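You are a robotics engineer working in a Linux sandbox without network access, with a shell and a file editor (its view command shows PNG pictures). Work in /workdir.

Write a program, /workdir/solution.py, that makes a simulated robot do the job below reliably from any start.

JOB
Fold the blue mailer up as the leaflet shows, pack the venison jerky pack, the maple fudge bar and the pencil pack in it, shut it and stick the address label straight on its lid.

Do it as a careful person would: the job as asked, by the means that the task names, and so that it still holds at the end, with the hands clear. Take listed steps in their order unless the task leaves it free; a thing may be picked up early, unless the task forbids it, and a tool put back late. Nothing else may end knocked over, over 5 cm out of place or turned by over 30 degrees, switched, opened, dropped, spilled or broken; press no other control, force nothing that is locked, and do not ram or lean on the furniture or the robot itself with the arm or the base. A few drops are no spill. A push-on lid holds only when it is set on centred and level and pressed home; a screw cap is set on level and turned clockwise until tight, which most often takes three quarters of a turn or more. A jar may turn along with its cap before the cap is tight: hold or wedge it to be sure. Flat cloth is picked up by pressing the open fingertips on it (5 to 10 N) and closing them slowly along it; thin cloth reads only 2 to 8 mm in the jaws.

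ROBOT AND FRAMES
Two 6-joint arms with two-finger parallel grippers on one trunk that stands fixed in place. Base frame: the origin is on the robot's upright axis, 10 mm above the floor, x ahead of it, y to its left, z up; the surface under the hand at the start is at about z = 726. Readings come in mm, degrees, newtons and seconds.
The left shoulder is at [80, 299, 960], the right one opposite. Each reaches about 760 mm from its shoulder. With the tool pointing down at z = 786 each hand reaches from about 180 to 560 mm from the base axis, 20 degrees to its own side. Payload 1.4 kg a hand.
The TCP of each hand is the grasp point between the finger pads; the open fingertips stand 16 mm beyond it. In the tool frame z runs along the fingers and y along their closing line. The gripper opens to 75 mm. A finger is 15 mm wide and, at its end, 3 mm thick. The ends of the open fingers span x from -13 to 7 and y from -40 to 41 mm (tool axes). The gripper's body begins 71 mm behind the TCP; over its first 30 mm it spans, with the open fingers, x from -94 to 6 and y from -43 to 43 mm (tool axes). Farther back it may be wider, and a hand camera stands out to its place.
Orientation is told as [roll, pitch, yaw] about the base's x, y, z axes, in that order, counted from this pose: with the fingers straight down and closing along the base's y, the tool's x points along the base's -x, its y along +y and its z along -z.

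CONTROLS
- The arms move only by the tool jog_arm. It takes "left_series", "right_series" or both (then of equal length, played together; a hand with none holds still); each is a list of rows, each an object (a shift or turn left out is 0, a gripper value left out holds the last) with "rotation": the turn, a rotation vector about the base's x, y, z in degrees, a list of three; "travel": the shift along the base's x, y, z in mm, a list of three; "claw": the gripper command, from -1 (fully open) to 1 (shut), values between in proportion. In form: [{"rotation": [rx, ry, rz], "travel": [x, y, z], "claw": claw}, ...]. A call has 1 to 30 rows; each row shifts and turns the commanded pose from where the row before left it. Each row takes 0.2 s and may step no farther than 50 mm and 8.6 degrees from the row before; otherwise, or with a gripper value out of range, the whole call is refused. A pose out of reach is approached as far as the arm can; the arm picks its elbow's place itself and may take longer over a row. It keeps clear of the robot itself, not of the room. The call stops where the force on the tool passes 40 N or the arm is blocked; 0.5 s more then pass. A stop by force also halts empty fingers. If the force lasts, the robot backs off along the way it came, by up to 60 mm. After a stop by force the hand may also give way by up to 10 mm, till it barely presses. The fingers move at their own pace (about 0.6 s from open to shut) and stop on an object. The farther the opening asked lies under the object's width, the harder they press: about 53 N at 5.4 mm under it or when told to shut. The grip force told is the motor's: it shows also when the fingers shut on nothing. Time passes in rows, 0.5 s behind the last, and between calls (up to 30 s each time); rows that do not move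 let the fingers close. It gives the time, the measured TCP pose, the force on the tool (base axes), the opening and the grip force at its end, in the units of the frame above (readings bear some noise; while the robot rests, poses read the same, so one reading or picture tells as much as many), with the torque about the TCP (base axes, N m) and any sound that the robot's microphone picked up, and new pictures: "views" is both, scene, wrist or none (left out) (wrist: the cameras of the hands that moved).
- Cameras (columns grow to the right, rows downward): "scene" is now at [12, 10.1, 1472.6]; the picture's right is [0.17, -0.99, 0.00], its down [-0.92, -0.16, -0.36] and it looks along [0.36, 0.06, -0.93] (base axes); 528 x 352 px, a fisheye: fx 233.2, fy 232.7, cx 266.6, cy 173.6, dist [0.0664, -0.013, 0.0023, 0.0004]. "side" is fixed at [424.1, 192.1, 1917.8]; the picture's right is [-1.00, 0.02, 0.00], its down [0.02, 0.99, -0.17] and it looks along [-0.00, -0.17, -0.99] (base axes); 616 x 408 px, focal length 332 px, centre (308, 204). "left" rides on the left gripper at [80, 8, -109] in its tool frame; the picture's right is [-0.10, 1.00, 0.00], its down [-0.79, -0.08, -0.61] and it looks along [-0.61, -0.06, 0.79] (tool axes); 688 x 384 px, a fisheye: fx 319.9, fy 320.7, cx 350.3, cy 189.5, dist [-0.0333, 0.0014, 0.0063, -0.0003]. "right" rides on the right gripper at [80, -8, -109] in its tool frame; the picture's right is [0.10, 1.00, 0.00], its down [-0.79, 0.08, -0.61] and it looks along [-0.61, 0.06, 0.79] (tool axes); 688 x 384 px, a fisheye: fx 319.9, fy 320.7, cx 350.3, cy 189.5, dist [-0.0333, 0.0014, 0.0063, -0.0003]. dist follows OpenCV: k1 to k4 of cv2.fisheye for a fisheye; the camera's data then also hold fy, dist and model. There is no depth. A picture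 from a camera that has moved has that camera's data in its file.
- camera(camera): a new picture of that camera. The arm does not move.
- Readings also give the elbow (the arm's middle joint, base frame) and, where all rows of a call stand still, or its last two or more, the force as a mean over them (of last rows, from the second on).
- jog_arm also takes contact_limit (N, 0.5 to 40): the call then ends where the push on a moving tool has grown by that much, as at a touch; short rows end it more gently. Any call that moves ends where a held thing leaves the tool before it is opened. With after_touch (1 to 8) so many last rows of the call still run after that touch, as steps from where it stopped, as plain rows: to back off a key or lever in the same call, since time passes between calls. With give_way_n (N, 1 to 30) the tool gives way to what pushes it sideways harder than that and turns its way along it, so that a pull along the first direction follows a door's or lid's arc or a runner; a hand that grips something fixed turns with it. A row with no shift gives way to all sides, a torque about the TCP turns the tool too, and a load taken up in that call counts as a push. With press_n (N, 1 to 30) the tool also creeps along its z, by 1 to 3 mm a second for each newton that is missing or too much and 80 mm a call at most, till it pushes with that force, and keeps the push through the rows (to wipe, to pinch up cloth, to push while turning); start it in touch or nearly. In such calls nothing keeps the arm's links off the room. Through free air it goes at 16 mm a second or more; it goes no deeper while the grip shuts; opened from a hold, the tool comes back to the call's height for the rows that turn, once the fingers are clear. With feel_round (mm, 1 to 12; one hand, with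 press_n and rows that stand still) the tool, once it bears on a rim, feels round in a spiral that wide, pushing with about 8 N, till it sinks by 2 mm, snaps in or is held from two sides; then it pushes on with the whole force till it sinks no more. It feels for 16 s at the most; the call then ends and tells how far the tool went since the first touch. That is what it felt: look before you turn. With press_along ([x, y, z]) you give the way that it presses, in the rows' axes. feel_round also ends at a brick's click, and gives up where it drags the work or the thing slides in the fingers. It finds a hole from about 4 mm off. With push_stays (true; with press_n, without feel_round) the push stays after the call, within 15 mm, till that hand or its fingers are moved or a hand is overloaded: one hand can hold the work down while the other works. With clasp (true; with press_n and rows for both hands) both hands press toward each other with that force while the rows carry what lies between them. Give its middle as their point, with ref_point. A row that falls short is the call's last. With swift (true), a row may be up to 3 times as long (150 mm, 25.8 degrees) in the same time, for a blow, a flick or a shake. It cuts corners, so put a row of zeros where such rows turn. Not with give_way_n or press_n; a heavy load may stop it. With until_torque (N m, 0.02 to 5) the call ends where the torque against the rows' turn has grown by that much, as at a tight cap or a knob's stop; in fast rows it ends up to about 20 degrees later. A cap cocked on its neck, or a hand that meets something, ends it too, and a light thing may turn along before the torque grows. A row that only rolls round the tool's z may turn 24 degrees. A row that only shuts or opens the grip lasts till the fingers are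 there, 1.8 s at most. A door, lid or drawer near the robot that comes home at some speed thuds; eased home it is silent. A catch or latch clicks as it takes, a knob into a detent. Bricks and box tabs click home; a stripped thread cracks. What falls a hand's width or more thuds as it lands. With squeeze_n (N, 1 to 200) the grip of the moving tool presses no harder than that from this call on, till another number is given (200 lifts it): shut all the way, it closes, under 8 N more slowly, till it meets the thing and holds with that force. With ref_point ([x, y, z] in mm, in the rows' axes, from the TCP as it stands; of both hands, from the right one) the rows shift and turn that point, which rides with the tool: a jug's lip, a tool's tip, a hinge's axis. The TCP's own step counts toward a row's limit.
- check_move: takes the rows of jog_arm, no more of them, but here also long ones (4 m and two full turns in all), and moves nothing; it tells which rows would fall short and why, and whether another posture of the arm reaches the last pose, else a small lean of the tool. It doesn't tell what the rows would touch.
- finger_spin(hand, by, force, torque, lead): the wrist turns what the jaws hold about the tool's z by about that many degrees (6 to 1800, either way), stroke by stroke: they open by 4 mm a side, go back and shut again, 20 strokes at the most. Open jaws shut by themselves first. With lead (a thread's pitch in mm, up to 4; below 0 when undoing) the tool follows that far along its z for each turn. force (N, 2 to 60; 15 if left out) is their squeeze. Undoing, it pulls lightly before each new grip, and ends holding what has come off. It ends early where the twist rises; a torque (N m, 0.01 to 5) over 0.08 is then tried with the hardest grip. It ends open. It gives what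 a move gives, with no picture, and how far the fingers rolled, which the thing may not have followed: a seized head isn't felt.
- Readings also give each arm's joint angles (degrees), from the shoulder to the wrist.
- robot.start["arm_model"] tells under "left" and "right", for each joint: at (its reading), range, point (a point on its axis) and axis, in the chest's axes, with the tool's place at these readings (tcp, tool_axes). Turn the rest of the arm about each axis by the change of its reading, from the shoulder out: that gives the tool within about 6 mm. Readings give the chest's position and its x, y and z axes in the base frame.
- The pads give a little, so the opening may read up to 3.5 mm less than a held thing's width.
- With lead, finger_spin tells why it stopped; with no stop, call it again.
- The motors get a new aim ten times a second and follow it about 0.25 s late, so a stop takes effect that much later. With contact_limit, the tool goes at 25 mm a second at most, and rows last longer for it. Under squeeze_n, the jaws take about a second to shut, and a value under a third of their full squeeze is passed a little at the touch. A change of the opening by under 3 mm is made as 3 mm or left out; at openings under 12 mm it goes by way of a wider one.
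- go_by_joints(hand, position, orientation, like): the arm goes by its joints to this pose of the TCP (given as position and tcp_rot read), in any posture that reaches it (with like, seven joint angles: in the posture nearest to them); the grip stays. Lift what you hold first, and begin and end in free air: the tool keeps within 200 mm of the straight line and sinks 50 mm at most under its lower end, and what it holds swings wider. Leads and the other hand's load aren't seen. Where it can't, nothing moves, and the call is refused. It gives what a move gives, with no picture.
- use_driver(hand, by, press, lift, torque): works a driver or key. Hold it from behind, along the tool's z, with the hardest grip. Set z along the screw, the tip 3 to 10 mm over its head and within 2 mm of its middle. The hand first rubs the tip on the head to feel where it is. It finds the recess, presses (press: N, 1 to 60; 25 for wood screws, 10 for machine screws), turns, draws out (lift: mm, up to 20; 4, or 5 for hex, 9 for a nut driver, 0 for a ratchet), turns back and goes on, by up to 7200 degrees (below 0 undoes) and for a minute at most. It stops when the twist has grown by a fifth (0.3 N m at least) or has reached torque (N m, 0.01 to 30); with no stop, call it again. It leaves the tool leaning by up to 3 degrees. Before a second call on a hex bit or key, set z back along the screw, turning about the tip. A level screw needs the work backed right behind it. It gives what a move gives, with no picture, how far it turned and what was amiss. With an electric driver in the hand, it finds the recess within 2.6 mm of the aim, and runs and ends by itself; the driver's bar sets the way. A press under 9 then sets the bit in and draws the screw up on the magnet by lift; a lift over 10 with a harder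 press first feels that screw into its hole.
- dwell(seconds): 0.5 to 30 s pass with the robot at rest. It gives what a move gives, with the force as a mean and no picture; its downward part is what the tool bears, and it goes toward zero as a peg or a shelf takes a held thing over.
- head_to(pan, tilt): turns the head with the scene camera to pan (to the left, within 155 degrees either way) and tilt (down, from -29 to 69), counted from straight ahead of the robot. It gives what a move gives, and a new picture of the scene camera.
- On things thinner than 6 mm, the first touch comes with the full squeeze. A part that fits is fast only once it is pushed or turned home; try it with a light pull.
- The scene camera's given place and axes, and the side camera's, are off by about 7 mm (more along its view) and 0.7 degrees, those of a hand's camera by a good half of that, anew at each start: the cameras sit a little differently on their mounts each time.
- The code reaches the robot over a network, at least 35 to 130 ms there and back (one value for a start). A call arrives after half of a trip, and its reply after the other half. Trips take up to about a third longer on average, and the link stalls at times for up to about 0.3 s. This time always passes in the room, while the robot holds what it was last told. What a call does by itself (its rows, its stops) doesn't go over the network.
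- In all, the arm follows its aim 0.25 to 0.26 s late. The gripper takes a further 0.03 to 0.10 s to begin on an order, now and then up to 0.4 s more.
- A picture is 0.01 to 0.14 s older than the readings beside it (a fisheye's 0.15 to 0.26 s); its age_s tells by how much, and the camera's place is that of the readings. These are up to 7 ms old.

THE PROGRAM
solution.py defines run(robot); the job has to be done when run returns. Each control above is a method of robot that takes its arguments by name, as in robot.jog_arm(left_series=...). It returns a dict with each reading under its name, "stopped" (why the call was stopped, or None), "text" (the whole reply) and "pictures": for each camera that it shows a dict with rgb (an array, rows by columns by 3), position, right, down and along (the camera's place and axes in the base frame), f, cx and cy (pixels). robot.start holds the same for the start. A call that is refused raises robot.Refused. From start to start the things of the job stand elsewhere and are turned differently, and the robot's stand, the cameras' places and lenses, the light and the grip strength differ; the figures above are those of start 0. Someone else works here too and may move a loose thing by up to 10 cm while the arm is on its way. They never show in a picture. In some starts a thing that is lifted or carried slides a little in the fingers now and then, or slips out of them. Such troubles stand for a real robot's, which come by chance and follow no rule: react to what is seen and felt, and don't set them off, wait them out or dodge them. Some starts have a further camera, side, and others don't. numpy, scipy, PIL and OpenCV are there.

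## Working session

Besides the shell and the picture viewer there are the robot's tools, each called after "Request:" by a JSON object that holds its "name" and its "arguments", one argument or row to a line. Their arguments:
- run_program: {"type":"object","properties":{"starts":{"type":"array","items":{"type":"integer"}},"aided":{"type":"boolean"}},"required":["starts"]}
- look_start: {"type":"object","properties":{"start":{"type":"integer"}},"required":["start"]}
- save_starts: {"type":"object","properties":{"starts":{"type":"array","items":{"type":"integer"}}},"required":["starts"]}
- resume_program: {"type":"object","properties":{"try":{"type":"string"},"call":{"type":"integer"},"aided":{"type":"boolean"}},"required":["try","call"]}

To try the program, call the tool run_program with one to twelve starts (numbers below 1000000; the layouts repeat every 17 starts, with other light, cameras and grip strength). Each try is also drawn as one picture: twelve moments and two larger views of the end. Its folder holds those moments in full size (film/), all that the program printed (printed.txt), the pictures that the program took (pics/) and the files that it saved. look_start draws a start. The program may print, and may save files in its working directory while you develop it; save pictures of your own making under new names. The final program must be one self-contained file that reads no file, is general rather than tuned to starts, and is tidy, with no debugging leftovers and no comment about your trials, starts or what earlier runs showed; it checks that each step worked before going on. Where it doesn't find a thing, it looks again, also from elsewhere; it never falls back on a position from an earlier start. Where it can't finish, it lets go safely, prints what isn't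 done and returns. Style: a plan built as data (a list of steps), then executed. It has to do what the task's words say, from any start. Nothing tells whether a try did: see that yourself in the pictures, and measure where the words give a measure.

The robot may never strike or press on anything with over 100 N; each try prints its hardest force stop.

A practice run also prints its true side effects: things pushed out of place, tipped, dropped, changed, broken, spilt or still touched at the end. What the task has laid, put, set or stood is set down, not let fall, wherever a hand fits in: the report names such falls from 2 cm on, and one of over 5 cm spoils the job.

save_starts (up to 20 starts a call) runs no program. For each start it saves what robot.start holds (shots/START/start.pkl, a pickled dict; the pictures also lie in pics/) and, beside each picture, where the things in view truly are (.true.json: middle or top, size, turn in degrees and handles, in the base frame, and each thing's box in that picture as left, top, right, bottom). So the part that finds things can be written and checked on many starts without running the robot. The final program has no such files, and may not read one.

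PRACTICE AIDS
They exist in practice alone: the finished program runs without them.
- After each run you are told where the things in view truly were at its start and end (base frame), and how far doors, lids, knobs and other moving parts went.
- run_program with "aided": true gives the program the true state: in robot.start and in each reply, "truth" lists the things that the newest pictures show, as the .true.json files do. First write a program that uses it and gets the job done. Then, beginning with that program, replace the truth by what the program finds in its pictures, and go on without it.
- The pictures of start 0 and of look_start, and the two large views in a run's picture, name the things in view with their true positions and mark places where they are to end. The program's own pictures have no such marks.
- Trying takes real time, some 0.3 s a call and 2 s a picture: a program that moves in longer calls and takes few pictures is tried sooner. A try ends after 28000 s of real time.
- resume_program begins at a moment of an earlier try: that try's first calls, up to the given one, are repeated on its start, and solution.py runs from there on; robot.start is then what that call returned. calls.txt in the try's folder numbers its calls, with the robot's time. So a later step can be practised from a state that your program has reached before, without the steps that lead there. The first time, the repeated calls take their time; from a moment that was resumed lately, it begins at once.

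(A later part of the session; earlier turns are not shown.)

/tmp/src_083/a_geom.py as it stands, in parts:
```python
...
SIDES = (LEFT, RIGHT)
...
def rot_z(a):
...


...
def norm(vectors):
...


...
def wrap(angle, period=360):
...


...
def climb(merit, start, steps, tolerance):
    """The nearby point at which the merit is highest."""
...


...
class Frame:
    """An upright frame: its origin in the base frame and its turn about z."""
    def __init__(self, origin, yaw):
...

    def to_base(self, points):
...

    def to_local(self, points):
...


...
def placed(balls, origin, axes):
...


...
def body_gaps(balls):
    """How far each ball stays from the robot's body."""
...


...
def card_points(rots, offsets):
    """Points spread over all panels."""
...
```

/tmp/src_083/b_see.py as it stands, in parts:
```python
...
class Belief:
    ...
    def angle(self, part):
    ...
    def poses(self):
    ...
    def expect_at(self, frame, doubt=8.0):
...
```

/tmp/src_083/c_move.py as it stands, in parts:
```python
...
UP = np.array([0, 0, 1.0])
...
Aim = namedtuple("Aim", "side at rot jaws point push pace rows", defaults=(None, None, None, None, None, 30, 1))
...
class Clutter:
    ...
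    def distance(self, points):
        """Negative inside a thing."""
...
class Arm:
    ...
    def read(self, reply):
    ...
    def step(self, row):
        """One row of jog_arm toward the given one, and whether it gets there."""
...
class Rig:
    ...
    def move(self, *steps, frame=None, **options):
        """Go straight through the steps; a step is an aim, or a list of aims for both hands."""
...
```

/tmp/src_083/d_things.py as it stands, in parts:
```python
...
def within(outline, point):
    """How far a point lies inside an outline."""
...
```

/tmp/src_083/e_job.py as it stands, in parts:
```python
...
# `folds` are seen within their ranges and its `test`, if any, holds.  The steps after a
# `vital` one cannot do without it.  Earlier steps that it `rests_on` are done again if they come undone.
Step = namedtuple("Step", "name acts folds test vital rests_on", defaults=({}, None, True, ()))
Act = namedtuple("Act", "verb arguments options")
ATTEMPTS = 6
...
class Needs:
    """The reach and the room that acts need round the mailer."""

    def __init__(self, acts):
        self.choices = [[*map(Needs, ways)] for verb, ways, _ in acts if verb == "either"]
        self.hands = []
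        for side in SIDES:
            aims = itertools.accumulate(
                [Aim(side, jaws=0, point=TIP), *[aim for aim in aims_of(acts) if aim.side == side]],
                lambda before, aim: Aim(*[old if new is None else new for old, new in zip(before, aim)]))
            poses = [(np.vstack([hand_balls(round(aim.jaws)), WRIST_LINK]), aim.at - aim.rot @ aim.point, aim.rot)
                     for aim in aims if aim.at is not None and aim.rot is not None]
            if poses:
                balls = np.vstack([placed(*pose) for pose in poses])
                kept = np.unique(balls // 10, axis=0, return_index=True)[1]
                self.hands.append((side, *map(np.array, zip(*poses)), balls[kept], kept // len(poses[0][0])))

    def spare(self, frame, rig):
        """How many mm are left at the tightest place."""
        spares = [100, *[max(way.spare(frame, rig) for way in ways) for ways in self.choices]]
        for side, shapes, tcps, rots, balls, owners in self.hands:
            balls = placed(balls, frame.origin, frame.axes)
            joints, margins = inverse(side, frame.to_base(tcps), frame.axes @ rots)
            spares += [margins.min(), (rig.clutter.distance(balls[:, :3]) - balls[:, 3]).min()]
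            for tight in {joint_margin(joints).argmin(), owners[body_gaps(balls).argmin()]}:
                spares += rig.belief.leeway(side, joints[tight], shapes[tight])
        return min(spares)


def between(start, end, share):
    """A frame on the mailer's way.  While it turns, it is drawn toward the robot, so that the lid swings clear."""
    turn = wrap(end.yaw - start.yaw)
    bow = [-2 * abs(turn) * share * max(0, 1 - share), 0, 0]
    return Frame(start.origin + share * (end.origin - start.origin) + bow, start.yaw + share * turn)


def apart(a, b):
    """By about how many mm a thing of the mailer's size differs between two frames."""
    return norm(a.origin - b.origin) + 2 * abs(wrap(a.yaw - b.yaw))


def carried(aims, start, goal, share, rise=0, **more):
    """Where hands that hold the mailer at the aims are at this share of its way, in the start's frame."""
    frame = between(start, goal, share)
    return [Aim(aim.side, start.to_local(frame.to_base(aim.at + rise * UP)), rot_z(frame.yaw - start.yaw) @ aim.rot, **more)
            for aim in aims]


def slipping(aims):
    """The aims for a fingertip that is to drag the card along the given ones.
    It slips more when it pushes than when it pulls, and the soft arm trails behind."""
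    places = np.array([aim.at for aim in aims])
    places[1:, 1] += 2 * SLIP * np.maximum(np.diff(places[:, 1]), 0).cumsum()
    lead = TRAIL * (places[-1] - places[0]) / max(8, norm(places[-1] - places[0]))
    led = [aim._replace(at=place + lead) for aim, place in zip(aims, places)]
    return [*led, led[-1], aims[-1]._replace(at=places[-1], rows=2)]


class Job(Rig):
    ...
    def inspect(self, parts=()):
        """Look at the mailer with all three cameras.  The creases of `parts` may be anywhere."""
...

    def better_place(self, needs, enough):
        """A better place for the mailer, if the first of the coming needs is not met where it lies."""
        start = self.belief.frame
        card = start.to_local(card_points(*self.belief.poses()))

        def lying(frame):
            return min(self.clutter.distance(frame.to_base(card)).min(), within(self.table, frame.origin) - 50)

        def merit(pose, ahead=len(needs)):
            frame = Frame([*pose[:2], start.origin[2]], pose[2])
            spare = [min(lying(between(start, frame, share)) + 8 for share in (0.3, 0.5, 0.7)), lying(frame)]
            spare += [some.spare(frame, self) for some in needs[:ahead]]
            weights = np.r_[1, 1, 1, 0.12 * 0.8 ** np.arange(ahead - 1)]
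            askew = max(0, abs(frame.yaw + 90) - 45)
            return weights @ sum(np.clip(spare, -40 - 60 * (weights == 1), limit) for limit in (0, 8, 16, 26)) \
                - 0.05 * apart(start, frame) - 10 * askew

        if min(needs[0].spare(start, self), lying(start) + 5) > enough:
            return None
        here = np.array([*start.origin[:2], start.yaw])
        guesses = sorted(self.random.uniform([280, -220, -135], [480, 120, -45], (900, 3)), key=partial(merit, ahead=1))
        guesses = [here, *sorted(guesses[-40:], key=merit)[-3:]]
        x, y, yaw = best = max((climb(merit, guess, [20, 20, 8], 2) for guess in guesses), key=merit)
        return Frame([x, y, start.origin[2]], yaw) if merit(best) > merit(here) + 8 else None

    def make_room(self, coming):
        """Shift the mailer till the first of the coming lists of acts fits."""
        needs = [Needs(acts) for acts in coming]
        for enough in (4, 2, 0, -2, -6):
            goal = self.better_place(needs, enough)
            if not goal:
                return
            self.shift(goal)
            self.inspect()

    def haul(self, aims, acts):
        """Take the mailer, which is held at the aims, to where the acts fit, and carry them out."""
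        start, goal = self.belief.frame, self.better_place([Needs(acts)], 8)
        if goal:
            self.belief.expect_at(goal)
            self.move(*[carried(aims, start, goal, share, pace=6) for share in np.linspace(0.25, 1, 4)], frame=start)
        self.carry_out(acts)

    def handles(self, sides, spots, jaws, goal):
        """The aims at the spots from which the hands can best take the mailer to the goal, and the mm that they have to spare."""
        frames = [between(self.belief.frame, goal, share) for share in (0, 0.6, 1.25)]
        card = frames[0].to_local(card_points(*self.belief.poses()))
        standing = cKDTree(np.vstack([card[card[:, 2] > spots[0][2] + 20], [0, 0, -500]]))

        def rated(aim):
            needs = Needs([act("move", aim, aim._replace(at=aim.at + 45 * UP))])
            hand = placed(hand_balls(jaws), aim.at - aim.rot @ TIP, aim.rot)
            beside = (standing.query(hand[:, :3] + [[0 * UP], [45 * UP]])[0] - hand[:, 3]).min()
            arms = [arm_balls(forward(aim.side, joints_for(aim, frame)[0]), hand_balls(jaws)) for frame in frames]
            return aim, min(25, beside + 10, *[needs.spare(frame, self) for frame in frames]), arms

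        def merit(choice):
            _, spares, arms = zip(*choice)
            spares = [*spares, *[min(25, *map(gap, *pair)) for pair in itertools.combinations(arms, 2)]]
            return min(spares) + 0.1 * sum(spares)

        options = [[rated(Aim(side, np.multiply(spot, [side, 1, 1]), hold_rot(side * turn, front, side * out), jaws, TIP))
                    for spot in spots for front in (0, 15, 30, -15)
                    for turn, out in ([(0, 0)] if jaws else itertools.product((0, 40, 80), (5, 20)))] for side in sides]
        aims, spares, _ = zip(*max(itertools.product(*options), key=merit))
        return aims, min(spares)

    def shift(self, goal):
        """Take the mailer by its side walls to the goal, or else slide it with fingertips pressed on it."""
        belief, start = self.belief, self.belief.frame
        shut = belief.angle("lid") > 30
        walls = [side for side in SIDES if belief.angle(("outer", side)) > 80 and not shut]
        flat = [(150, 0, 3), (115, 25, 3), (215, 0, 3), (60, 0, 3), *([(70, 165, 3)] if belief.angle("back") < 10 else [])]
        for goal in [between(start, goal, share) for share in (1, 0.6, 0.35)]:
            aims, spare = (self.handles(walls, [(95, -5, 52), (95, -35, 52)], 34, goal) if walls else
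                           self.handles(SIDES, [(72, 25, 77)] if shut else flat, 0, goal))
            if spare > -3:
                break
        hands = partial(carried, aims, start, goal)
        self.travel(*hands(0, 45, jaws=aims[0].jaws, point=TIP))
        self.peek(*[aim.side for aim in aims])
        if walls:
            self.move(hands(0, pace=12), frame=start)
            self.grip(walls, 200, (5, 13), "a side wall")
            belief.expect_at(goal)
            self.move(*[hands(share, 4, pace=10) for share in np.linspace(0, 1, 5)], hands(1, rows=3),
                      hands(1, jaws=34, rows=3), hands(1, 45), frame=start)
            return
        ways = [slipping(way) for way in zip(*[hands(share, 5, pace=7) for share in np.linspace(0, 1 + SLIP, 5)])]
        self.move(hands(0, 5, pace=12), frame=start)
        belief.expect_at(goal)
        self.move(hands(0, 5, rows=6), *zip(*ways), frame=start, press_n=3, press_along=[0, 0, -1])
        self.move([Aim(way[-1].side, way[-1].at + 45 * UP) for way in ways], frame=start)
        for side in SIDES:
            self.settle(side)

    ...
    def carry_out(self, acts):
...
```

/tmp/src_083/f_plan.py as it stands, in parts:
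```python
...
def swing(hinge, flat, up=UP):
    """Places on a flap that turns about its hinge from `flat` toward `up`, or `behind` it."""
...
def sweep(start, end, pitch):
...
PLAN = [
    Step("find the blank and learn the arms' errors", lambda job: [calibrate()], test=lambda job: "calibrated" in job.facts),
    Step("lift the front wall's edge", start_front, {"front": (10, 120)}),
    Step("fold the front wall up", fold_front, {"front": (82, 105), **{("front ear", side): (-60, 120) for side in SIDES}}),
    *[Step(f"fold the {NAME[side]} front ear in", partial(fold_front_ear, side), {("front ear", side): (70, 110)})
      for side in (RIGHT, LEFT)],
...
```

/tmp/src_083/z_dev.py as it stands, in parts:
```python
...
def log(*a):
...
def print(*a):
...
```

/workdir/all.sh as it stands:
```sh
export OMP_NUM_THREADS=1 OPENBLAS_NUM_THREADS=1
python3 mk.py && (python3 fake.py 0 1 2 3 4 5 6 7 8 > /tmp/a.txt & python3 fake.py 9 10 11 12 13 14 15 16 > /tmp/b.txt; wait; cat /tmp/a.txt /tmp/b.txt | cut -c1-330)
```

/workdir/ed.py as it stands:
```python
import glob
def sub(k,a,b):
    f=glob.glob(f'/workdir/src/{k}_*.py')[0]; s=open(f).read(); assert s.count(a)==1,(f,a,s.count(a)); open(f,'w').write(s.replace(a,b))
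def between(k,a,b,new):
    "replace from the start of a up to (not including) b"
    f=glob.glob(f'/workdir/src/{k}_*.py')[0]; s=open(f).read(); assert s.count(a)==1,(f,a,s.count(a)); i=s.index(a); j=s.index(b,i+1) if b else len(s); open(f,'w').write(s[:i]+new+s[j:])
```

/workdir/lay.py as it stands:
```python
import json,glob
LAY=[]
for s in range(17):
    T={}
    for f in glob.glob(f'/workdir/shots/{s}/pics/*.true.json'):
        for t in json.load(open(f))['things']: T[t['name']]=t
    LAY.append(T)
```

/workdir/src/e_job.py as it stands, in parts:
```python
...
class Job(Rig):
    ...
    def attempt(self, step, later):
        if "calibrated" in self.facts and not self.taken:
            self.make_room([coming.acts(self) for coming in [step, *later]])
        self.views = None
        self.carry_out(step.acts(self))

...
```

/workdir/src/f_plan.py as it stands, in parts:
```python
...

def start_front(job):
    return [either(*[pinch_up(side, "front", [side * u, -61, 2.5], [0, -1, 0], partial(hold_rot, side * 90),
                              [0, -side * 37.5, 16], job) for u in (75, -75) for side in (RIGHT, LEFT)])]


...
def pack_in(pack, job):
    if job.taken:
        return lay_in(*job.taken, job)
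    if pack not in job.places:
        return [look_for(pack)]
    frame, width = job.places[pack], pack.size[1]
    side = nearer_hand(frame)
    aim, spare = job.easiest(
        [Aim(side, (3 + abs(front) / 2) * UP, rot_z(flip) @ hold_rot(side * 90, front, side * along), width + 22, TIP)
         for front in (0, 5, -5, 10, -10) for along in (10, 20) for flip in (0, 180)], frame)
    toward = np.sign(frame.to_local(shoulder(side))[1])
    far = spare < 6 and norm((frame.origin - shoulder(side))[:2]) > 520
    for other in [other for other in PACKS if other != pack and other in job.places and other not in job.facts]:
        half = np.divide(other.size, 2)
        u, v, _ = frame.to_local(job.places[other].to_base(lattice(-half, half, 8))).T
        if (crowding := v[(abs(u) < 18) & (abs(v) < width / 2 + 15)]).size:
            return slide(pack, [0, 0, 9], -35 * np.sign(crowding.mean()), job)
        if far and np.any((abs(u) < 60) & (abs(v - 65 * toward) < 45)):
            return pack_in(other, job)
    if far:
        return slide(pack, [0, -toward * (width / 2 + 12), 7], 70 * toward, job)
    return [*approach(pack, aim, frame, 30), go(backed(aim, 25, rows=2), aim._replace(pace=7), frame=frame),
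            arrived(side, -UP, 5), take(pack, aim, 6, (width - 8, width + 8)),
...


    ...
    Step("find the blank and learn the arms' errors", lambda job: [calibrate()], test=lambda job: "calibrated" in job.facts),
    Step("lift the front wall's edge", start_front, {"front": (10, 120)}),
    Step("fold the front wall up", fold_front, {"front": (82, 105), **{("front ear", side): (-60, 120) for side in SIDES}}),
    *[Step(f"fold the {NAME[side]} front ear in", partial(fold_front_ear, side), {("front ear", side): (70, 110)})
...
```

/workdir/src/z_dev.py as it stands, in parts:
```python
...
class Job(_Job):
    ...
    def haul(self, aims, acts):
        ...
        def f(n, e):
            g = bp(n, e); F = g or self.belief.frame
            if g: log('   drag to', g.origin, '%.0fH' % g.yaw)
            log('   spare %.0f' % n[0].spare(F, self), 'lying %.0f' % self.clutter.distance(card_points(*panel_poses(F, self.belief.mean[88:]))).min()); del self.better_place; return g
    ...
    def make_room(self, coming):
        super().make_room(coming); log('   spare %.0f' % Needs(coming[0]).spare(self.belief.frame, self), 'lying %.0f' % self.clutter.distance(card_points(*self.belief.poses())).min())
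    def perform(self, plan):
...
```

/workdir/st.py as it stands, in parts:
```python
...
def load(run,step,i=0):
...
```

```bash
cd /workdir && cat > /tmp/e1.py <<'E'
from ed import *
between('e','def between(start, end, share):','def apart(','''class Course(namedtuple("Course", "start end bow")):
    """The mailer's way from one frame to another, with how far it bows aside in its middle."""

    def at(self, share):
        start, end, bow = self
        origin = start.origin + share * (end.origin - start.origin) + 4 * share * max(0, 1 - share) * bow
        return Frame(origin, start.yaw + share * wrap(end.yaw - start.yaw))

    def up_to(self, share):
        return Course(self.start, self.at(share), share ** 2 * self.bow)

    def carry(self, aims, share, rise=0, **more):
        """Where hands that hold the mailer at the aims are at this share of the way, in the start's frame."""
        start, frame = self.start, self.at(share)
        turn = rot_z(frame.yaw - start.yaw)
        return [Aim(aim.side, start.to_local(frame.to_base(aim.at + rise * UP)), turn @ aim.rot, **more) for aim in aims]


''')
between('e','def carried(aims','def slipping','')
between('e','    def better_place(self','    def handles(','''    def better_place(self, needs, enough):
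        """The course to a better place for the mailer, if the first of the coming needs is not met where it lies."""
        start = self.belief.frame
        card = np.pad(start.to_local(card_points(*self.belief.poses())), [(0, 0), (0, 1)])

        def lying(frame):
            balls = placed(card, frame.origin, frame.axes)
            return min(self.room_for(balls), within(self.table, frame.origin) - 50)

        def freest(goal):
            """A course round the other things, and the mm that it has to spare."""
            tried = []
            for way in ((0, 0, 0), (-1, 0, 0), (0, -1, 0), (0, 1, 0), (1, 0, 0), (-1, -1, 0), (-1, 1, 0)):
                course = Course(start, goal, np.multiply(way, min(40, apart(start, goal) / 5)))
                spare = min(lying(course.at(share)) + 10 * (1 - share) for share in np.arange(0.1, 1, 0.15))
                tried.append((course, min(26, spare) - norm(course.bow) / 10))
                if spare > 23:
                    break
            return max(tried, key=lambda entry: entry[1])

        def frame_at(pose):
            return Frame([*pose[:2], start.origin[2]], pose[2])

        def merit(pose, ahead=len(needs)):
            """With nothing ahead, only a rough and quick one."""
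            frame = frame_at(pose)
            spare = [freest(frame)[1] if ahead else 0, lying(frame), *[some.spare(frame, self) for some in needs[:ahead or 1]]]
            weights = np.r_[1, 1, 1, 0.12 * 0.8 ** np.arange(len(spare) - 3)]
            askew = max(0, abs(frame.yaw + 90) - 45)
            return weights @ sum(np.clip(spare, -40 - 60 * (weights == 1), limit) for limit in (0, 8, 16, 26)) \\
                - 0.05 * apart(start, frame) - 10 * askew

        if min(needs[0].spare(start, self), lying(start) + 5) > enough:
            return None
        here = np.array([*start.origin[:2], start.yaw])
        guesses = sorted(self.random.uniform([280, -220, -135], [480, 120, -45], (900, 3)), key=partial(merit, ahead=0))
        guesses = [here, *sorted(guesses[-40:], key=merit)[-3:]]
        best = max((climb(merit, guess, [20, 20, 8], 2) for guess in guesses), key=merit)
        return freest(frame_at(best))[0] if merit(best) > merit(here) + 8 else None

    def room_for(self, balls):
        """How far balls on the card stay from the other things and from the robot's body."""
        near = balls[balls[:, 0] < 200]
        return min((self.clutter.distance(balls[:, :3]) - balls[:, 3]).min(initial=100), body_gaps(near).min(initial=100))

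    def make_room(self, steps):
        """Shift the mailer till the first of the steps fits, with an eye on the others."""
        needs = [Needs(step.acts(self), step.sweeps) for step in steps]
        for enough in (4, 2, 0, -2, -6):
            course = self.better_place(needs, enough)
            if not course:
                return
            self.shift(course)
            self.inspect()

    def haul(self, aims, acts):
        """Take the mailer, which is held at the aims, to where the acts fit, and carry them out."""
        course = self.better_place([Needs(acts)], 8)
        if course:
            self.belief.expect_at(course.end)
            self.move(*[course.carry(aims, share, pace=6) for share in np.linspace(0, 1, 7)[1:]], frame=course.start)
        self.carry_out(acts)

''')
sub('e','''    def handles(self, sides, spots, jaws, goal):
        """The aims at the spots from which the hands can best take the mailer to the goal, and the mm that they have to spare."""
        frames = [between(self.belief.frame, goal, share) for share in (0, 0.6, 1.25)]''','''    def handles(self, sides, spots, jaws, course):
        """The aims at the spots by which the hands can best take the mailer along, and the mm that they have to spare."""
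        frames = [course.at(share) for share in (0, 0.35, 0.7, 1.25)]''')
sub('e','''    def shift(self, goal):
        """Take the mailer by its side walls to the goal, or else slide it with fingertips pressed on it."""
        belief, start = self.belief, self.belief.frame''','''    def shift(self, course):
        """Take the mailer along the course by its side walls, or else slide it with fingertips pressed on it."""
        belief, start = self.belief, course.start''')
sub('e','''        for goal in [between(start, goal, share) for share in (1, 0.6, 0.35)]:
            aims, spare = (self.handles(walls, [(95, -5, 52), (95, -35, 52)], 34, goal) if walls else
                           self.handles(SIDES, [(72, 25, 77)] if shut else flat, 0, goal))''','''        for course in [course.up_to(share) for share in (1, 0.6, 0.35)]:
            aims, spare = (self.handles(walls, [(95, -5, 52), (95, -35, 52)], 34, course) if walls else
                           self.handles(SIDES, [(72, 25, 77)] if shut else flat, 0, course))''')
sub('e','hands = partial(carried, aims, start, goal)','hands = partial(course.carry, aims)')
s=open('/workdir/src/e_job.py').read().replace('belief.expect_at(goal)','belief.expect_at(course.end)'); open('/workdir/src/e_job.py','w').write(s)
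sub('e','''come undone.
Step = namedtuple("Step", "name acts folds test vital rests_on", defaults=({}, None, True, ()))''','''come undone.
# It `sweeps` card through the given balls, for which there has to be room.
Step = namedtuple("Step", "name acts folds test vital rests_on sweeps", defaults=({}, None, True, (), NO_BALLS))''')
sub('e','''    def __init__(self, acts):
        self.choices''','''    def __init__(self, acts, swept=NO_BALLS):
        self.swept = swept
        self.choices''')
sub('e','''        spares = [100, *[max(way.spare(frame, rig) for way in ways) for ways in self.choices]]''','''        spares = [rig.room_for(placed(self.swept, frame.origin, frame.axes)) if len(self.swept) else 100]
        spares += [max(way.spare(frame, rig) for way in ways) for ways in self.choices]''')
s=open('/workdir/src/c_move.py').read().replace('NO_LOAD','NO_BALLS'); open('/workdir/src/c_move.py','w').write(s)
sub('f','''    Step("fold the front wall up", fold_front, {"front": (82, 105), **{("front ear", side): (-60, 120) for side in SIDES}}),''','''    Step("fold the front wall up", fold_front, {"front": (82, 105), **{("front ear", side): (-60, 120) for side in SIDES}},
         sweeps=front_edge(90)),''')
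sub('f','''start_front, {"front": (10, 120)}),''','''start_front, {"front": (10, 120)}, sweeps=front_edge(40)),''')
sub('f','''def start_front(job):''','''def front_edge(farthest):
    """Balls where the edge of the front wall and its ears passes on the way up to this angle."""
    return np.array([(*swing([u, -59, 1.5], [0, -1, 0])(angle, 72), 0)
                     for u in sweep(-150, 150, 50) for angle in sweep(0, farthest, 10)])


def start_front(job):''')
sub('f','(3 + abs(front) / 2) * UP','(4 + abs(front) / 2) * UP')
sub('z','''    def shift(self, goal):
        log('   drag to', goal.origin, round(goal.yaw)); super().shift(goal)''','''    def shift(self, c):
        log('   drag to', c.end.origin, round(c.end.yaw), 'bow', c.bow); super().shift(c)''')
sub('z','''g = bp(n, e); F = g or self.belief.frame
            if g: log('   drag to', g.origin, '%.0fH' % g.yaw)''','''g = bp(n, e); F = g.end if g else self.belief.frame
            if g: log('   drag to', F.origin, '%.0fH' % F.yaw, 'bow', g.bow)''')
sub('z','Needs(coming[0]).spare','Needs(coming[0].acts(self), coming[0].sweeps).spare')
E
PYTHONPATH=. python3 /tmp/e1.py; sed -n 112,120p src/a_geom.py; sed -n 223,262p src/a_geom.py; grep -n "drag" sm.py fake.py
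```

```text
JOINT_RANGE = np.array([[-148, 173], [-88, 118], [20, 175], [-88, 88], [2, 178], [-118, 118]])
MID_POSTURE = np.array([0, 20, 100, 60, 90, 0.0])
SERVO_LAG = np.array([0.08, 0.18, 0.2, 0.28, 0.32, 0.3])
SERVO_STIFFNESS = np.array([380, 380, 380, 21, 20, 18.0])  # N m / rad
LINK_MASS = np.array([1.4, 1.0, 0.47, 0.4, 0.7])
PLATE = np.array([[-200, -431, 795], [159, 431, 860]])  # corners of the plate that bears the arms
PEDESTAL = np.array([[0, 255, 860], [118, 345, 990]])  # of the left arm
Posture = namedtuple("Posture", "tcp rot points axes motor")

# ---------------------------------------------------------------- the mailer

CARD = 2.4
Panel = namedtuple("Panel", "parent pivot axis outline cut")


def mailer_panels():
    """The blank's panels.  An outline runs anticlockwise; 'c' marks its cut edges."""
    def across(*half):
        return [*half, *[(-u, v) for u, v in reversed(half)]]

    middle = {
        "base": (None, (0, 0), (0, 0), across((98.2, -59), (98.2, 59)), "...."),
        "front": ("base", (0, -59), (-1, 0), across((96, -131.5), (96, -59)), "...c"),
        "back": ("base", (0, 59), (1, 0), across((96, 59), (96, 132)), "...."),
        "lid": ("back", (0, 132), (1, 0), across((88, 132), (88, 246.5)), "...."),
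        "tuck": ("lid", (0, 246.5), (1, 0), across((82.3, 246.5), (82.3, 291), (77.5, 305), (63, 311.7)), "ccccccc."),
    }
    paired = {
        "front ear": ("front", 95, [(95, -129.4), (124, -128.3), (150, -114), (150, -60.4), (95, -60.4)], "cccc."),
        "back ear": ("back", 95, [(95, 60.4), (150, 60.4), (150, 114), (124, 128.3), (95, 129.4)], "cccc."),
        "wing": ("lid", 87, [(87, 134), (97, 136), (110, 141.5), (122, 149.5), (138, 166), (151, 184),
                             (151, 218), (87, 239.7)], "ccccccc."),
        "outer": ("base", 98.2, [(98.2, -60.4), (171.2, -60.4), (171.2, 60.4), (98.2, 60.4)], "c.c."),
        "ridge": ("outer", 171.2, [(171.2, -60.4), (178, -56), (178, 56), (171.2, 60.4)], "c.c."),
        "inner": ("ridge", 178, [(178, -56), (248.3, -53.5), (248.3, 53.5), (178, 56)], "ccc."),
    }
    panels = {name: Panel(parent, np.array([*pivot, 0.0]), np.array([*axis, 0.0]), np.array(outline), cut)
              for name, (parent, pivot, axis, outline, cut) in middle.items()}
    for side, (name, (parent, u, outline, cut)) in itertools.product(SIDES, paired.items()):
        if side == LEFT:
            outline, cut = [(-a, b) for a, b in reversed(outline)], cut[-2::-1] + cut[-1]
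        panels[name, side] = Panel((parent, side) if parent in paired else parent, np.array([side * u, 0.0, 0]),
                                   np.array([0.0, -side, 0]), np.array(outline), cut)
    return panels


PANELS = mailer_panels()
PARTS = list(PANELS)
COVERS = {"base": lattice([-62, -20, 0], [62, 34, 50], 130),  # where the packs and the label come to hide the blue
sm.py:9:        elif w[0]=='drag': out.append('d')
fake.py:44:        s.overview(); f=W[t.name]; a=np.sign(f.axes[0,1]); W[t.name]=Frame(f.to_base([0,-a*72,0]),f.yaw); s.places[t]=s.spot(t,0); G['log']('   drag to 0 0 0 PULL')
fake.py:59:            if 'drag to' in l: w=l.replace('[',' ').replace(']',' ').split(); o+=' %s:(%.0f,%.0f,%s)'%(k,float(w[2]),float(w[3]),w[5])
```

```bash
cd /workdir && cat > /tmp/e1.py <<'E'
from ed import *
sub('e','self.make_room([coming.acts(self) for coming in [step, *later]])','self.make_room([step, *later])')
E
PYTHONPATH=. python3 /tmp/e1.py; cat /tmp/a.txt /tmp/b.txt | grep -v "Not done" | uniq | sed -E 's/ <(9|11) 1[0-9]>//g' | cut -c1-250 > /tmp/old_all.txt; time bash all.sh | grep -v "Not done" | uniq | sed -E 's/ <(9|11) 1[0-9]>//g' | cut -c1-250; echo; cat /tmp/old_all.txt
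```

```text
0 calls 340 pics 122 sim 913 cpu 27  3:(368,45,-84) 9:(390,-5,-85H) 16:(423,22,-85)
1 calls 347 pics 128 sim 935 cpu 29  3:(341,-94,-100) 9:(355,-97,-93H) 11:(410,-55,-100) 21:(411,-55,-70)
2 calls 357 pics 135 sim 967 cpu 47  1:(374,-123,-109) 7:(367,-53,-80) 9:(369,-119,-88H) 11:(410,-73,-100) 21:(410,-73,-70)
3 calls 346 pics 129 sim 921 cpu 29  3:(376,26,-87) 16:(417,-7,-90) 21:(432,-1,-79)
4 calls 328 pics 115 sim 894 cpu 14  13:(0,0,PULL)
5 calls 338 pics 122 sim 911 cpu 24  4:(350,22,-89) 16:(419,22,-86)
6 calls 338 pics 124 sim 908 cpu 27  1:(404,-37,-95) 21:(442,-20,-79)
7 calls 346 pics 128 sim 911 cpu 34  3:(369,-62,-95) 9:(381,-68,-119H) 11:(414,-33,-101) 21:(416,-33,-67)
8 calls 348 pics 126 sim 928 cpu 36  3:(355,-81,-96) 9:(357,-130,-98H) 11:(399,-70,-98) 16:(418,-7,-89)
9 calls 345 pics 127 sim 935 cpu 25  4:(396,-26,-92) 15:(0,0,PULL) 16:(417,-8,-90)
10 calls 349 pics 128 sim 946 cpu 33  1:(400,-26,-93) 9:(389,-68,-92H) 11:(414,-32,-100) 21:(414,-31,-71)
11 calls 330 pics 115 sim 898 cpu 18  16:(418,-5,-90)
12 calls 381 pics 156 sim 1022 cpu 72  1:(301,-129,-120) 2:(314,-130,-121) 3:(283,-127,-77) 4:(292,-124,-115) 9:(281,-108,-112) 9:(380,-168,-121H) 11:(412,-81,-101) 21:(412,-81,-65)
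13 calls 358 pics 133 sim 971 cpu 46  2:(357,-95,-100) 7:(373,-42,-76) 9:(391,-118,-84H) 11:(409,-91,-100) 16:(416,-10,-90)
14 calls 340 pics 122 sim 918 cpu 32  4:(373,-63,-97) 9:(364,-76,-89H) 16:(422,19,-86)
15 calls 328 pics 115 sim 888 cpu 16  15:(0,0,PULL)
16 calls 340 pics 122 sim 925 cpu 34  1:(340,62,-77) 9:(360,19,-90H) 16:(417,-4,-90)

0 calls 331 pics 117 sim 889 cpu 25  3:(368,53,-83) 9:(409,0,-83H)
1 calls 347 pics 128 sim 934 cpu 33  3:(342,-96,-101) 9:(356,-97,-93H) 11:(413,-48,-100) 21:(413,-48,-70)
2 calls 357 pics 135 sim 966 cpu 42  1:(361,-116,-103) 7:(356,-58,-78) 9:(378,-167,-113H) 11:(412,-74,-101) 21:(413,-73,-70)
3 calls 338 pics 122 sim 900 cpu 25  3:(375,26,-87) 16:(421,21,-86)
4 calls 328 pics 115 sim 894 cpu 15  13:(0,0,PULL)
5 calls 338 pics 122 sim 911 cpu 25  4:(354,10,-90) 16:(419,24,-87)
6 calls 346 pics 131 sim 932 cpu 31  1:(447,-47,-107) 3:(403,-21,-94) <16 18> 21:(434,-9,-77)
7 calls 346 pics 128 sim 912 cpu 31  3:(355,-64,-97) 9:(381,-69,-118H) 11:(414,-35,-101) 21:(447,-19,-84)
8 calls 355 pics 133 sim 953 cpu 43  3:(375,-100,-104) 7:(334,-76,-90) 9:(353,-129,-96H) 11:(398,-70,-98) 16:(417,-7,-90)
9 calls 345 pics 127 sim 935 cpu 26  4:(396,-26,-92) 15:(0,0,PULL) 16:(417,-8,-90)
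10 calls 349 pics 128 sim 946 cpu 36  1:(399,-24,-93) 9:(384,-67,-93H) 11:(414,-32,-100) 21:(414,-32,-71)
11 calls 330 pics 115 sim 898 cpu 18  16:(418,-5,-90)
12 calls 373 pics 149 sim 1002 cpu 54  1:(312,-121,-120) 3:(284,-130,-78) 4:(300,-113,-116) 9:(284,-105,-112) 9:(382,-162,-123H) 11:(412,-81,-101) 21:(413,-80,-66)
13 calls 347 pics 129 sim 943 cpu 36  1:(371,-104,-101) 7:(337,-73,-86) 9:(358,-106,-91H) 16:(417,-9,-90)
14 calls 340 pics 122 sim 919 cpu 28  4:(374,-48,-96) 9:(364,-67,-89H) 16:(422,20,-86)
15 calls 328 pics 115 sim 889 cpu 15  15:(0,0,PULL)
16 calls 355 pics 135 sim 964 cpu 44  1:(338,-43,-59) 4:(327,-29,-97) 9:(354,-41,-94H) 11:(410,-16,-100) 21:(411,-15,-72)
real	4m37.235s
user	9m0.737s
sys	0m0.909s
```

```bash
cd /workdir && cat > /tmp/e1.py <<'E'
from ed import *
sub('f','''    return np.array([(*swing([u, -59, 1.5], [0, -1, 0])(angle, 72), 0)
                     for u in sweep(-150, 150, 50) for angle in sweep(0, farthest, 10)])''','''    return np.array([(*swing([side * u, -59, 1.5], [0, -1, 0])(angle, radius), 3)
                     for side in SIDES for u, radius in ((40, 72), (124, 70), (150, 55)) for angle in sweep(0, farthest, 5)])''')
E
PYTHONPATH=. python3 /tmp/e1.py; python3 mk.py; export OMP_NUM_THREADS=1 OPENBLAS_NUM_THREADS=1; python3 fake.py 12 | head -1; grep -E "==|spare|drag" /tmp/dry/12/log.txt | head -40; cat > /tmp/p1.py <<'E'
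import sys; sys.path.insert(0,'/workdir')
from st import *
j=load('083_97',2,0); B=j.belief; z=B.frame.origin[2]
card=B.frame.to_local(card_points(*B.poses()))
N=Needs(PLAN[2].acts(j)); N1=Needs(PLAN[1].acts(j)); S=PLAN[2].sweeps
res=[]
for yaw in range(-135,-44,5):
  best=[]
  for x in range(270,400,5):
    for y in range(-200,100,6):
        F=Frame([x,y,z],yaw); l=j.clutter.distance(F.to_base(card)).min()
        if l<3: continue
        s=j.room_for(placed(S,F.origin,F.axes))
        if s<0: continue
        n=N.spare(F,j); best.append((min(l,s,n),x,y,yaw,l,s,n))
  if best: print(np.int32(max(best)))
E
python3 /tmp/p1.py
```

```text
12 calls 373 pics 149 sim 1008 cpu 63  1:(300,-130,-120) 2:(331,-116,-135) 3:(284,-149,-79) 4:(284,-125,-114) 9:(381,-169,-121H) 11:(412,-80,-101) 21:(412,-80,-65)
== 0 find the blank and learn the arms' errors  call 0 t0
== 1 lift the front wall's edge  call 9 t18
   drag to [ 300.5 -129.9  726. ] -120 bow [ 0.  26.9  0. ]
   spare 20 lying 31
== 2 fold the front wall up  call 37 t71
   drag to [ 331.4 -115.5  726. ] -135 bow [0. 0. 0.]
   spare 15 lying 26
== 3 fold the right front ear in  call 71 t134
   drag to [ 283.8 -149.2  726. ] -79 bow [  0.  -34.1   0. ]
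   spare 23 lying 20
== 4 fold the left front ear in  call 108 t200
   drag to [ 284.  -125.1  726. ] -114 bow [  0.  -18.9   0. ]
   spare 36 lying 31
== 5 lift the right back ear's edge  call 145 t266
   spare 8 lying 31
== 6 fold the right back ear in  call 157 t294
   spare 7 lying 31
== 7 lift the left back ear's edge  call 175 t328
   spare 16 lying 31
== 8 fold the left back ear in  call 187 t353
   spare 50 lying 31
== 9 fold the back wall and the left wall  call 205 t387
   spare 7 lying 31
   drag to [ 381.4 -169.2  726. ] -121H bow [0. 0. 0.]
   spare 26 lying 21
== 10 click the left wall's two tabs home  call 252 t492
   spare 40 lying 21
== 11 fold the right wall  call 274 t544
   drag to [411.6 -80.1 726. ] -101 bow [0. 0. 0.]
   spare 26 lying 89
== 12 click the right wall's two tabs home  call 319 t647
   spare 65 lying 103
== 13 pack the venison jerky pack  call 341 t701
   spare 54 lying 103
== 14 pack the maple fudge bar  call 361 t727
   spare 53 lying 103
== 15 pack the pencil pack  call 381 t753
   spare 51 lying 103
== 16 lead the lid's wings into the box  call 401 t778
   spare 8 lying 103
[  10  345 -104 -135   10   13   10]
[  10  340 -128 -130   10   12   10]
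[  11  335 -152 -125   12   11   11]
[  10  330 -158 -120   11   10   23]
[   9  325 -170 -115    9   10   18]
[   0  315 -176 -110    3    7    0]
[ -11  310 -170 -105    3    9  -11]
[ -26  300 -170 -100    5    7  -26]
[ -34  295 -164  -95    4   11  -34]
[ -40  295 -116  -90    5   17  -40]
[ -31  300 -164  -85    5   15  -31]
[ -27  300 -146  -80    3    7  -27]
[ -27  300 -158  -75    3    1  -27]
[ -42  330 -140  -45    5    2  -42]
```

```bash
cd /workdir && python3 mk.py tries=6; python3 -c "print([1003+k for k in (12,2,13,1,16,8,6,7,4,9,15,10)])"
```

```text
[1015, 1005, 1016, 1004, 1019, 1011, 1009, 1010, 1007, 1012, 1018, 1013]
```

Request:
{"name": "run_program", "arguments": {
  "starts": [1015,1005,1016,1004,1019,1011,1009,1010,1007,1012,1018,1013],
  "aided": true
}}

```text
start 1015: the program ran to its end; ended at 1095 s after 528 calls; force stops 0; side effects: none; picture: runs/084_start1015/film.png
truly, at the start (base frame, mm): blue mailer middle [262.0, -180.0, 742.0], turned -84.0 degrees; venison jerky pack middle [415.0, 198.0, 753.0], turned -14.0 degrees; blue mailer inside top [266.0, -179.0, 744.0], turned -84.0 degrees; maple fudge bar middle [437.0, 275.0, 753.0], turned -16.0 degrees; pencil pack middle [460.0, 352.0, 753.0], turned -18.0 degrees; address label middle [295.0, -488.0, 816.0], turned -96.0 degrees; blue mailer left inner wall middle [238.0, 33.0, 742.0], turned to 0.0 degrees (shut 90.0, open 0.0); blue mailer left wall top middle [242.0, -6.0, 742.0], turned to 0.0 degrees (shut 90.0, open 0.0); blue mailer left outer wall middle [247.0, -46.0, 742.0], turned to -0.0 degrees (shut 90.0, open 0.0); blue mailer left back ear middle [342.0, -48.0, 742.0], turned to 0.0 degrees (shut 90.0, open 0.0); blue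 mailer left front ear middle [155.0, -70.0, 742.0], turned to -0.0 degrees (shut 90.0, open 0.0); blue mailer back wall middle [357.0, -169.0, 742.0], turned to -0.0 degrees (shut 90.0, open 0.0); blue mailer left lid wing middle [437.0, -45.0, 742.0], turned to 0.0 degrees (shut 90.0, open 0.0); blue mailer front wall middle [167.0, -190.0, 742.0], turned to 0.0 degrees (shut 90.0, open 0.0); blue mailer right outer wall middle [277.0, -314.0, 742.0], turned to -0.0 degrees (shut 90.0, open 0.0); blue mailer right back ear middle [369.0, -290.0, 742.0], turned to 0.0 degrees (shut 90.0, open 0.0)
truly, at the end (base frame, mm): blue mailer middle [423.0, -5.0, 742.0], turned -86.0 degrees; blue mailer inside top [427.0, -5.0, 744.0], turned -86.0 degrees; maple fudge bar middle [429.0, -9.0, 768.0], turned -86.0 degrees; pencil pack middle [434.0, -6.0, 784.0], turned -85.0 degrees; address label middle [421.0, -32.0, 815.0], turned -87.0 degrees; treat tray middle [441.0, 284.0, 745.0], turned -15.0 degrees; label feeder middle [335.0, -492.0, 778.0], turned -96.0 degrees; blue mailer left wall top middle [416.0, 90.0, 815.0], turned to 90.1 degrees (shut 90.0, open 0.0); blue mailer right wall top middle [430.0, -100.0, 815.0], turned to 90.7 degrees (shut 90.0, open 0.0); blue mailer left outer wall middle [416.0, 93.0, 779.0], turned to 89.6 degrees (shut 90.0, open 0.0); blue mailer right front ear middle [397.0, -102.0, 778.0], turned to 89.5 degrees (shut 90.0, open 0.0); blue mailer right outer wall middle [430.0, -104.0, 779.0], turned to 89.6 degrees (shut 90.0, open 0.0); blue mailer left front ear middle [384.0, 87.0, 778.0], turned to 89.5 degrees (shut 90.0, open 0.0); blue mailer left lid wing middle [418.0, 82.0, 786.0], turned to 89.2 degrees (shut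 90.0, open 0.0); blue mailer left inner wall middle [417.0, 86.0, 779.0], turned to 89.4 degrees (shut 90.0, open 0.0); blue mailer left back ear middle [448.0, 92.0, 777.0], turned to 89.5 degrees (shut 90.0, open 0.0)
truly, parts that move: blue mailer left inner wall turns from 90 (shut) to 0 (open) degrees: 0 at the start, 0 to 108.9 on the way, 89.4 at the end; blue mailer left wall top turns from 90 (shut) to 0 (open) degrees: 0 at the start, 0 to 93.6 on the way, 90.1 at the end; blue mailer left outer wall turns from 90 (shut) to 0 (open) degrees: -0 at the start, -0 to 90.3 on the way, 89.6 at the end; blue mailer left back ear turns from 90 (shut) to 0 (open) degrees: 0 at the start, 0 to 148.5 on the way, 89.5 at the end; blue mailer left front ear turns from 90 (shut) to 0 (open) degrees: -0 at the start, -28.1 to 142.8 on the way, 89.5 at the end; blue mailer back wall turns from 90 (shut) to 0 (open) degrees: -0 at the start, -0.1 to 91.7 on the way, 91 at the end; blue mailer left lid wing turns from 90 (shut) to 0 (open) degrees: 0 at the start, -2.4 to 94.5 on the way, 89.2 at the end; blue mailer front wall turns from 90 (shut) to 0 (open) degrees: 0 at the start, 0 to 147.3 on the way, 89.3 at the end

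start 1005: the program ran to its end; ended at 1008 s after 513 calls; force stops 0; side effects: none; picture: runs/084_start1005/film.png
truly, at the start (base frame, mm): blue mailer middle [453.0, -109.0, 730.0], turned -42.0 degrees; venison jerky pack middle [606.0, 253.0, 740.0], turned 99.0 degrees; blue mailer inside top [456.0, -106.0, 731.0], turned -42.0 degrees; maple fudge bar middle [527.0, 243.0, 740.0], turned 97.0 degrees; pencil pack middle [448.0, 234.0, 740.0], turned 95.0 degrees; address label middle [404.0, -452.0, 804.0], turned -102.0 degrees; blue mailer left front ear middle [300.0, -96.0, 730.0], turned to -0.0 degrees (shut 90.0, open 0.0); blue mailer front wall middle [389.0, -179.0, 730.0], turned to 0.0 degrees (shut 90.0, open 0.0); blue mailer left outer wall middle [354.0, -17.0, 730.0], turned to -0.0 degrees (shut 90.0, open 0.0); blue mailer left wall top middle [324.0, 10.0, 730.0], turned to 0.0 degrees (shut 90.0, open 0.0); blue mailer left inner wall middle [295.0, 36.0, 730.0], turned to 0.0 degrees (shut 90.0, open 0.0); blue mailer right front ear middle [479.0, -260.0, 730.0], turned to -0.0 degrees (shut 90.0, open 0.0); blue mailer left back ear middle [427.0, 43.0, 730.0], turned to 0.0 degrees (shut 90.0, open 0.0); blue mailer back wall middle [518.0, -38.0, 730.0], turned to -0.0 degrees (shut 90.0, open 0.0); blue mailer right outer wall middle [553.0, -200.0, 730.0], turned to -0.0 degrees (shut 90.0, open 0.0); treat tray middle [527.0, 243.0, 733.0], turned 97.0 degrees
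truly, at the end (base frame, mm): blue mailer middle [417.0, -12.0, 730.0], turned -90.0 degrees; venison jerky pack middle [426.0, -12.0, 739.0], turned 90.0 degrees; blue mailer inside top [421.0, -12.0, 731.0], turned -90.0 degrees; maple fudge bar middle [425.0, -16.0, 755.0], turned 89.0 degrees; pencil pack middle [425.0, -11.0, 771.0], turned -90.0 degrees; address label middle [413.0, -37.0, 802.0], turned -91.0 degrees; label feeder middle [444.0, -460.0, 766.0], turned -102.0 degrees; treat tray middle [526.0, 246.0, 733.0], turned 96.0 degrees; blue mailer left wall top middle [417.0, 83.0, 803.0], turned to 89.7 degrees (shut 90.0, open 0.0); blue mailer right wall top middle [417.0, -108.0, 803.0], turned to 90.5 degrees (shut 90.0, open 0.0); blue mailer left outer wall middle [417.0, 86.0, 767.0], turned to 89.6 degrees (shut 90.0, open 0.0); blue mailer left front ear middle [385.0, 83.0, 765.0], turned to 89.5 degrees (shut 90.0, open 0.0); blue mailer left lid wing middle [419.0, 75.0, 773.0], turned to 89.2 degrees (shut 90.0, open 0.0); blue mailer left inner wall middle [417.0, 79.0, 767.0], turned to 89.8 degrees (shut 90.0, open 0.0); blue mailer right outer wall middle [417.0, -111.0, 767.0], turned to 89.6 degrees (shut 90.0, open 0.0); blue mailer left back ear middle [449.0, 83.0, 765.0], turned to 89.5 degrees (shut 90.0, open 0.0)
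truly, parts that move: blue mailer left front ear turns from 90 (shut) to 0 (open) degrees: -0 at the start, -47 to 143.4 on the way, 89.5 at the end; blue mailer front wall turns from 90 (shut) to 0 (open) degrees: 0 at the start, 0 to 151.9 on the way, 89.3 at the end; blue mailer left outer wall turns from 90 (shut) to 0 (open) degrees: -0 at the start, -0.1 to 90.3 on the way, 89.6 at the end; blue mailer left wall top turns from 90 (shut) to 0 (open) degrees: 0 at the start, 0 to 98.4 on the way, 89.7 at the end; blue mailer left inner wall turns from 90 (shut) to 0 (open) degrees: 0 at the start, 0 to 108.2 on the way, 89.8 at the end; blue mailer right front ear turns from 90 (shut) to 0 (open) degrees: -0 at the start, -47 to 143.3 on the way, 89.5 at the end; blue mailer left back ear turns from 90 (shut) to 0 (open) degrees: 0 at the start, 0 to 149.7 on the way, 89.5 at the end; blue mailer back wall turns from 90 (shut) to 0 (open) degrees: -0 at the start, -0 to 92.3 on the way, 91 at the end

start 1016: the program ran to its end; ended at 1035 s after 496 calls; force stops 0; side effects: none; picture: runs/084_start1016/film.png
truly, at the start (base frame, mm): blue mailer middle [439.0, -124.0, 731.0], turned -108.0 degrees; venison jerky pack middle [594.0, 281.0, 742.0], turned 102.0 degrees; blue mailer inside top [443.0, -125.0, 733.0], turned -108.0 degrees; maple fudge bar middle [515.0, 267.0, 742.0], turned 100.0 degrees; pencil pack middle [436.0, 253.0, 742.0], turned 98.0 degrees; address label middle [438.0, -474.0, 805.0], turned -105.0 degrees; blue mailer front wall middle [348.0, -94.0, 731.0], turned to 0.0 degrees (shut 90.0, open 0.0); blue mailer right front ear middle [312.0, -210.0, 731.0], turned to -0.0 degrees (shut 90.0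, open 0.0); blue mailer right outer wall middle [397.0, -252.0, 731.0], turned to -0.0 degrees (shut 90.0, open 0.0); blue mailer right wall top middle [384.0, -290.0, 731.0], turned to 0.0 degrees (shut 90.0, open 0.0); blue mailer back wall middle [530.0, -154.0, 731.0], turned to -0.0 degrees (shut 90.0, open 0.0); blue mailer right back ear middle [490.0, -268.0, 731.0], turned to 0.0 degrees (shut 90.0, open 0.0); blue mailer right inner wall middle [372.0, -327.0, 731.0], turned to 0.0 degrees (shut 90.0, open 0.0); blue mailer left front ear middle [387.0, 21.0, 731.0], turned to -0.0 degrees (shut 90.0, open 0.0); blue mailer left outer wall middle [481.0, 5.0, 731.0], turned to -0.0 degrees (shut 90.0, open 0.0); blue mailer left back ear middle [566.0, -38.0, 731.0], turned to 0.0 degrees (shut 90.0, open 0.0)
truly, at the end (base frame, mm): blue mailer middle [421.0, 19.0, 731.0], turned -85.0 degrees; venison jerky pack middle [430.0, 22.0, 741.0], turned 95.0 degrees; blue mailer inside top [425.0, 20.0, 733.0], turned -85.0 degrees; maple fudge bar middle [429.0, 20.0, 757.0], turned -85.0 degrees; pencil pack middle [431.0, 18.0, 773.0], turned -85.0 degrees; address label middle [423.0, -8.0, 804.0], turned -86.0 degrees; treat tray middle [516.0, 276.0, 734.0], turned 97.0 degrees; label feeder middle [477.0, -485.0, 767.0], turned -105.0 degrees; blue mailer left wall top middle [412.0, 114.0, 804.0], turned to 93.8 degrees (shut 90.0, open 0.0); blue mailer right wall top middle [431.0, -75.0, 805.0], turned to 90.3 degrees (shut 90.0, open 0.0); blue mailer left outer wall middle [412.0, 117.0, 768.0], turned to 89.7 degrees (shut 90.0, open 0.0); blue mailer right front ear middle [398.0, -78.0, 767.0], turned to 89.5 degrees (shut 90.0, open 0.0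); blue mailer left lid wing middle [415.0, 107.0, 775.0], turned to 88.8 degrees (shut 90.0, open 0.0); blue mailer right outer wall middle [431.0, -79.0, 768.0], turned to 89.6 degrees (shut 90.0, open 0.0); blue mailer left front ear middle [380.0, 111.0, 767.0], turned to 89.5 degrees (shut 90.0, open 0.0); blue mailer left back ear middle [444.0, 117.0, 766.0], turned to 89.5 degrees (shut 90.0, open 0.0)
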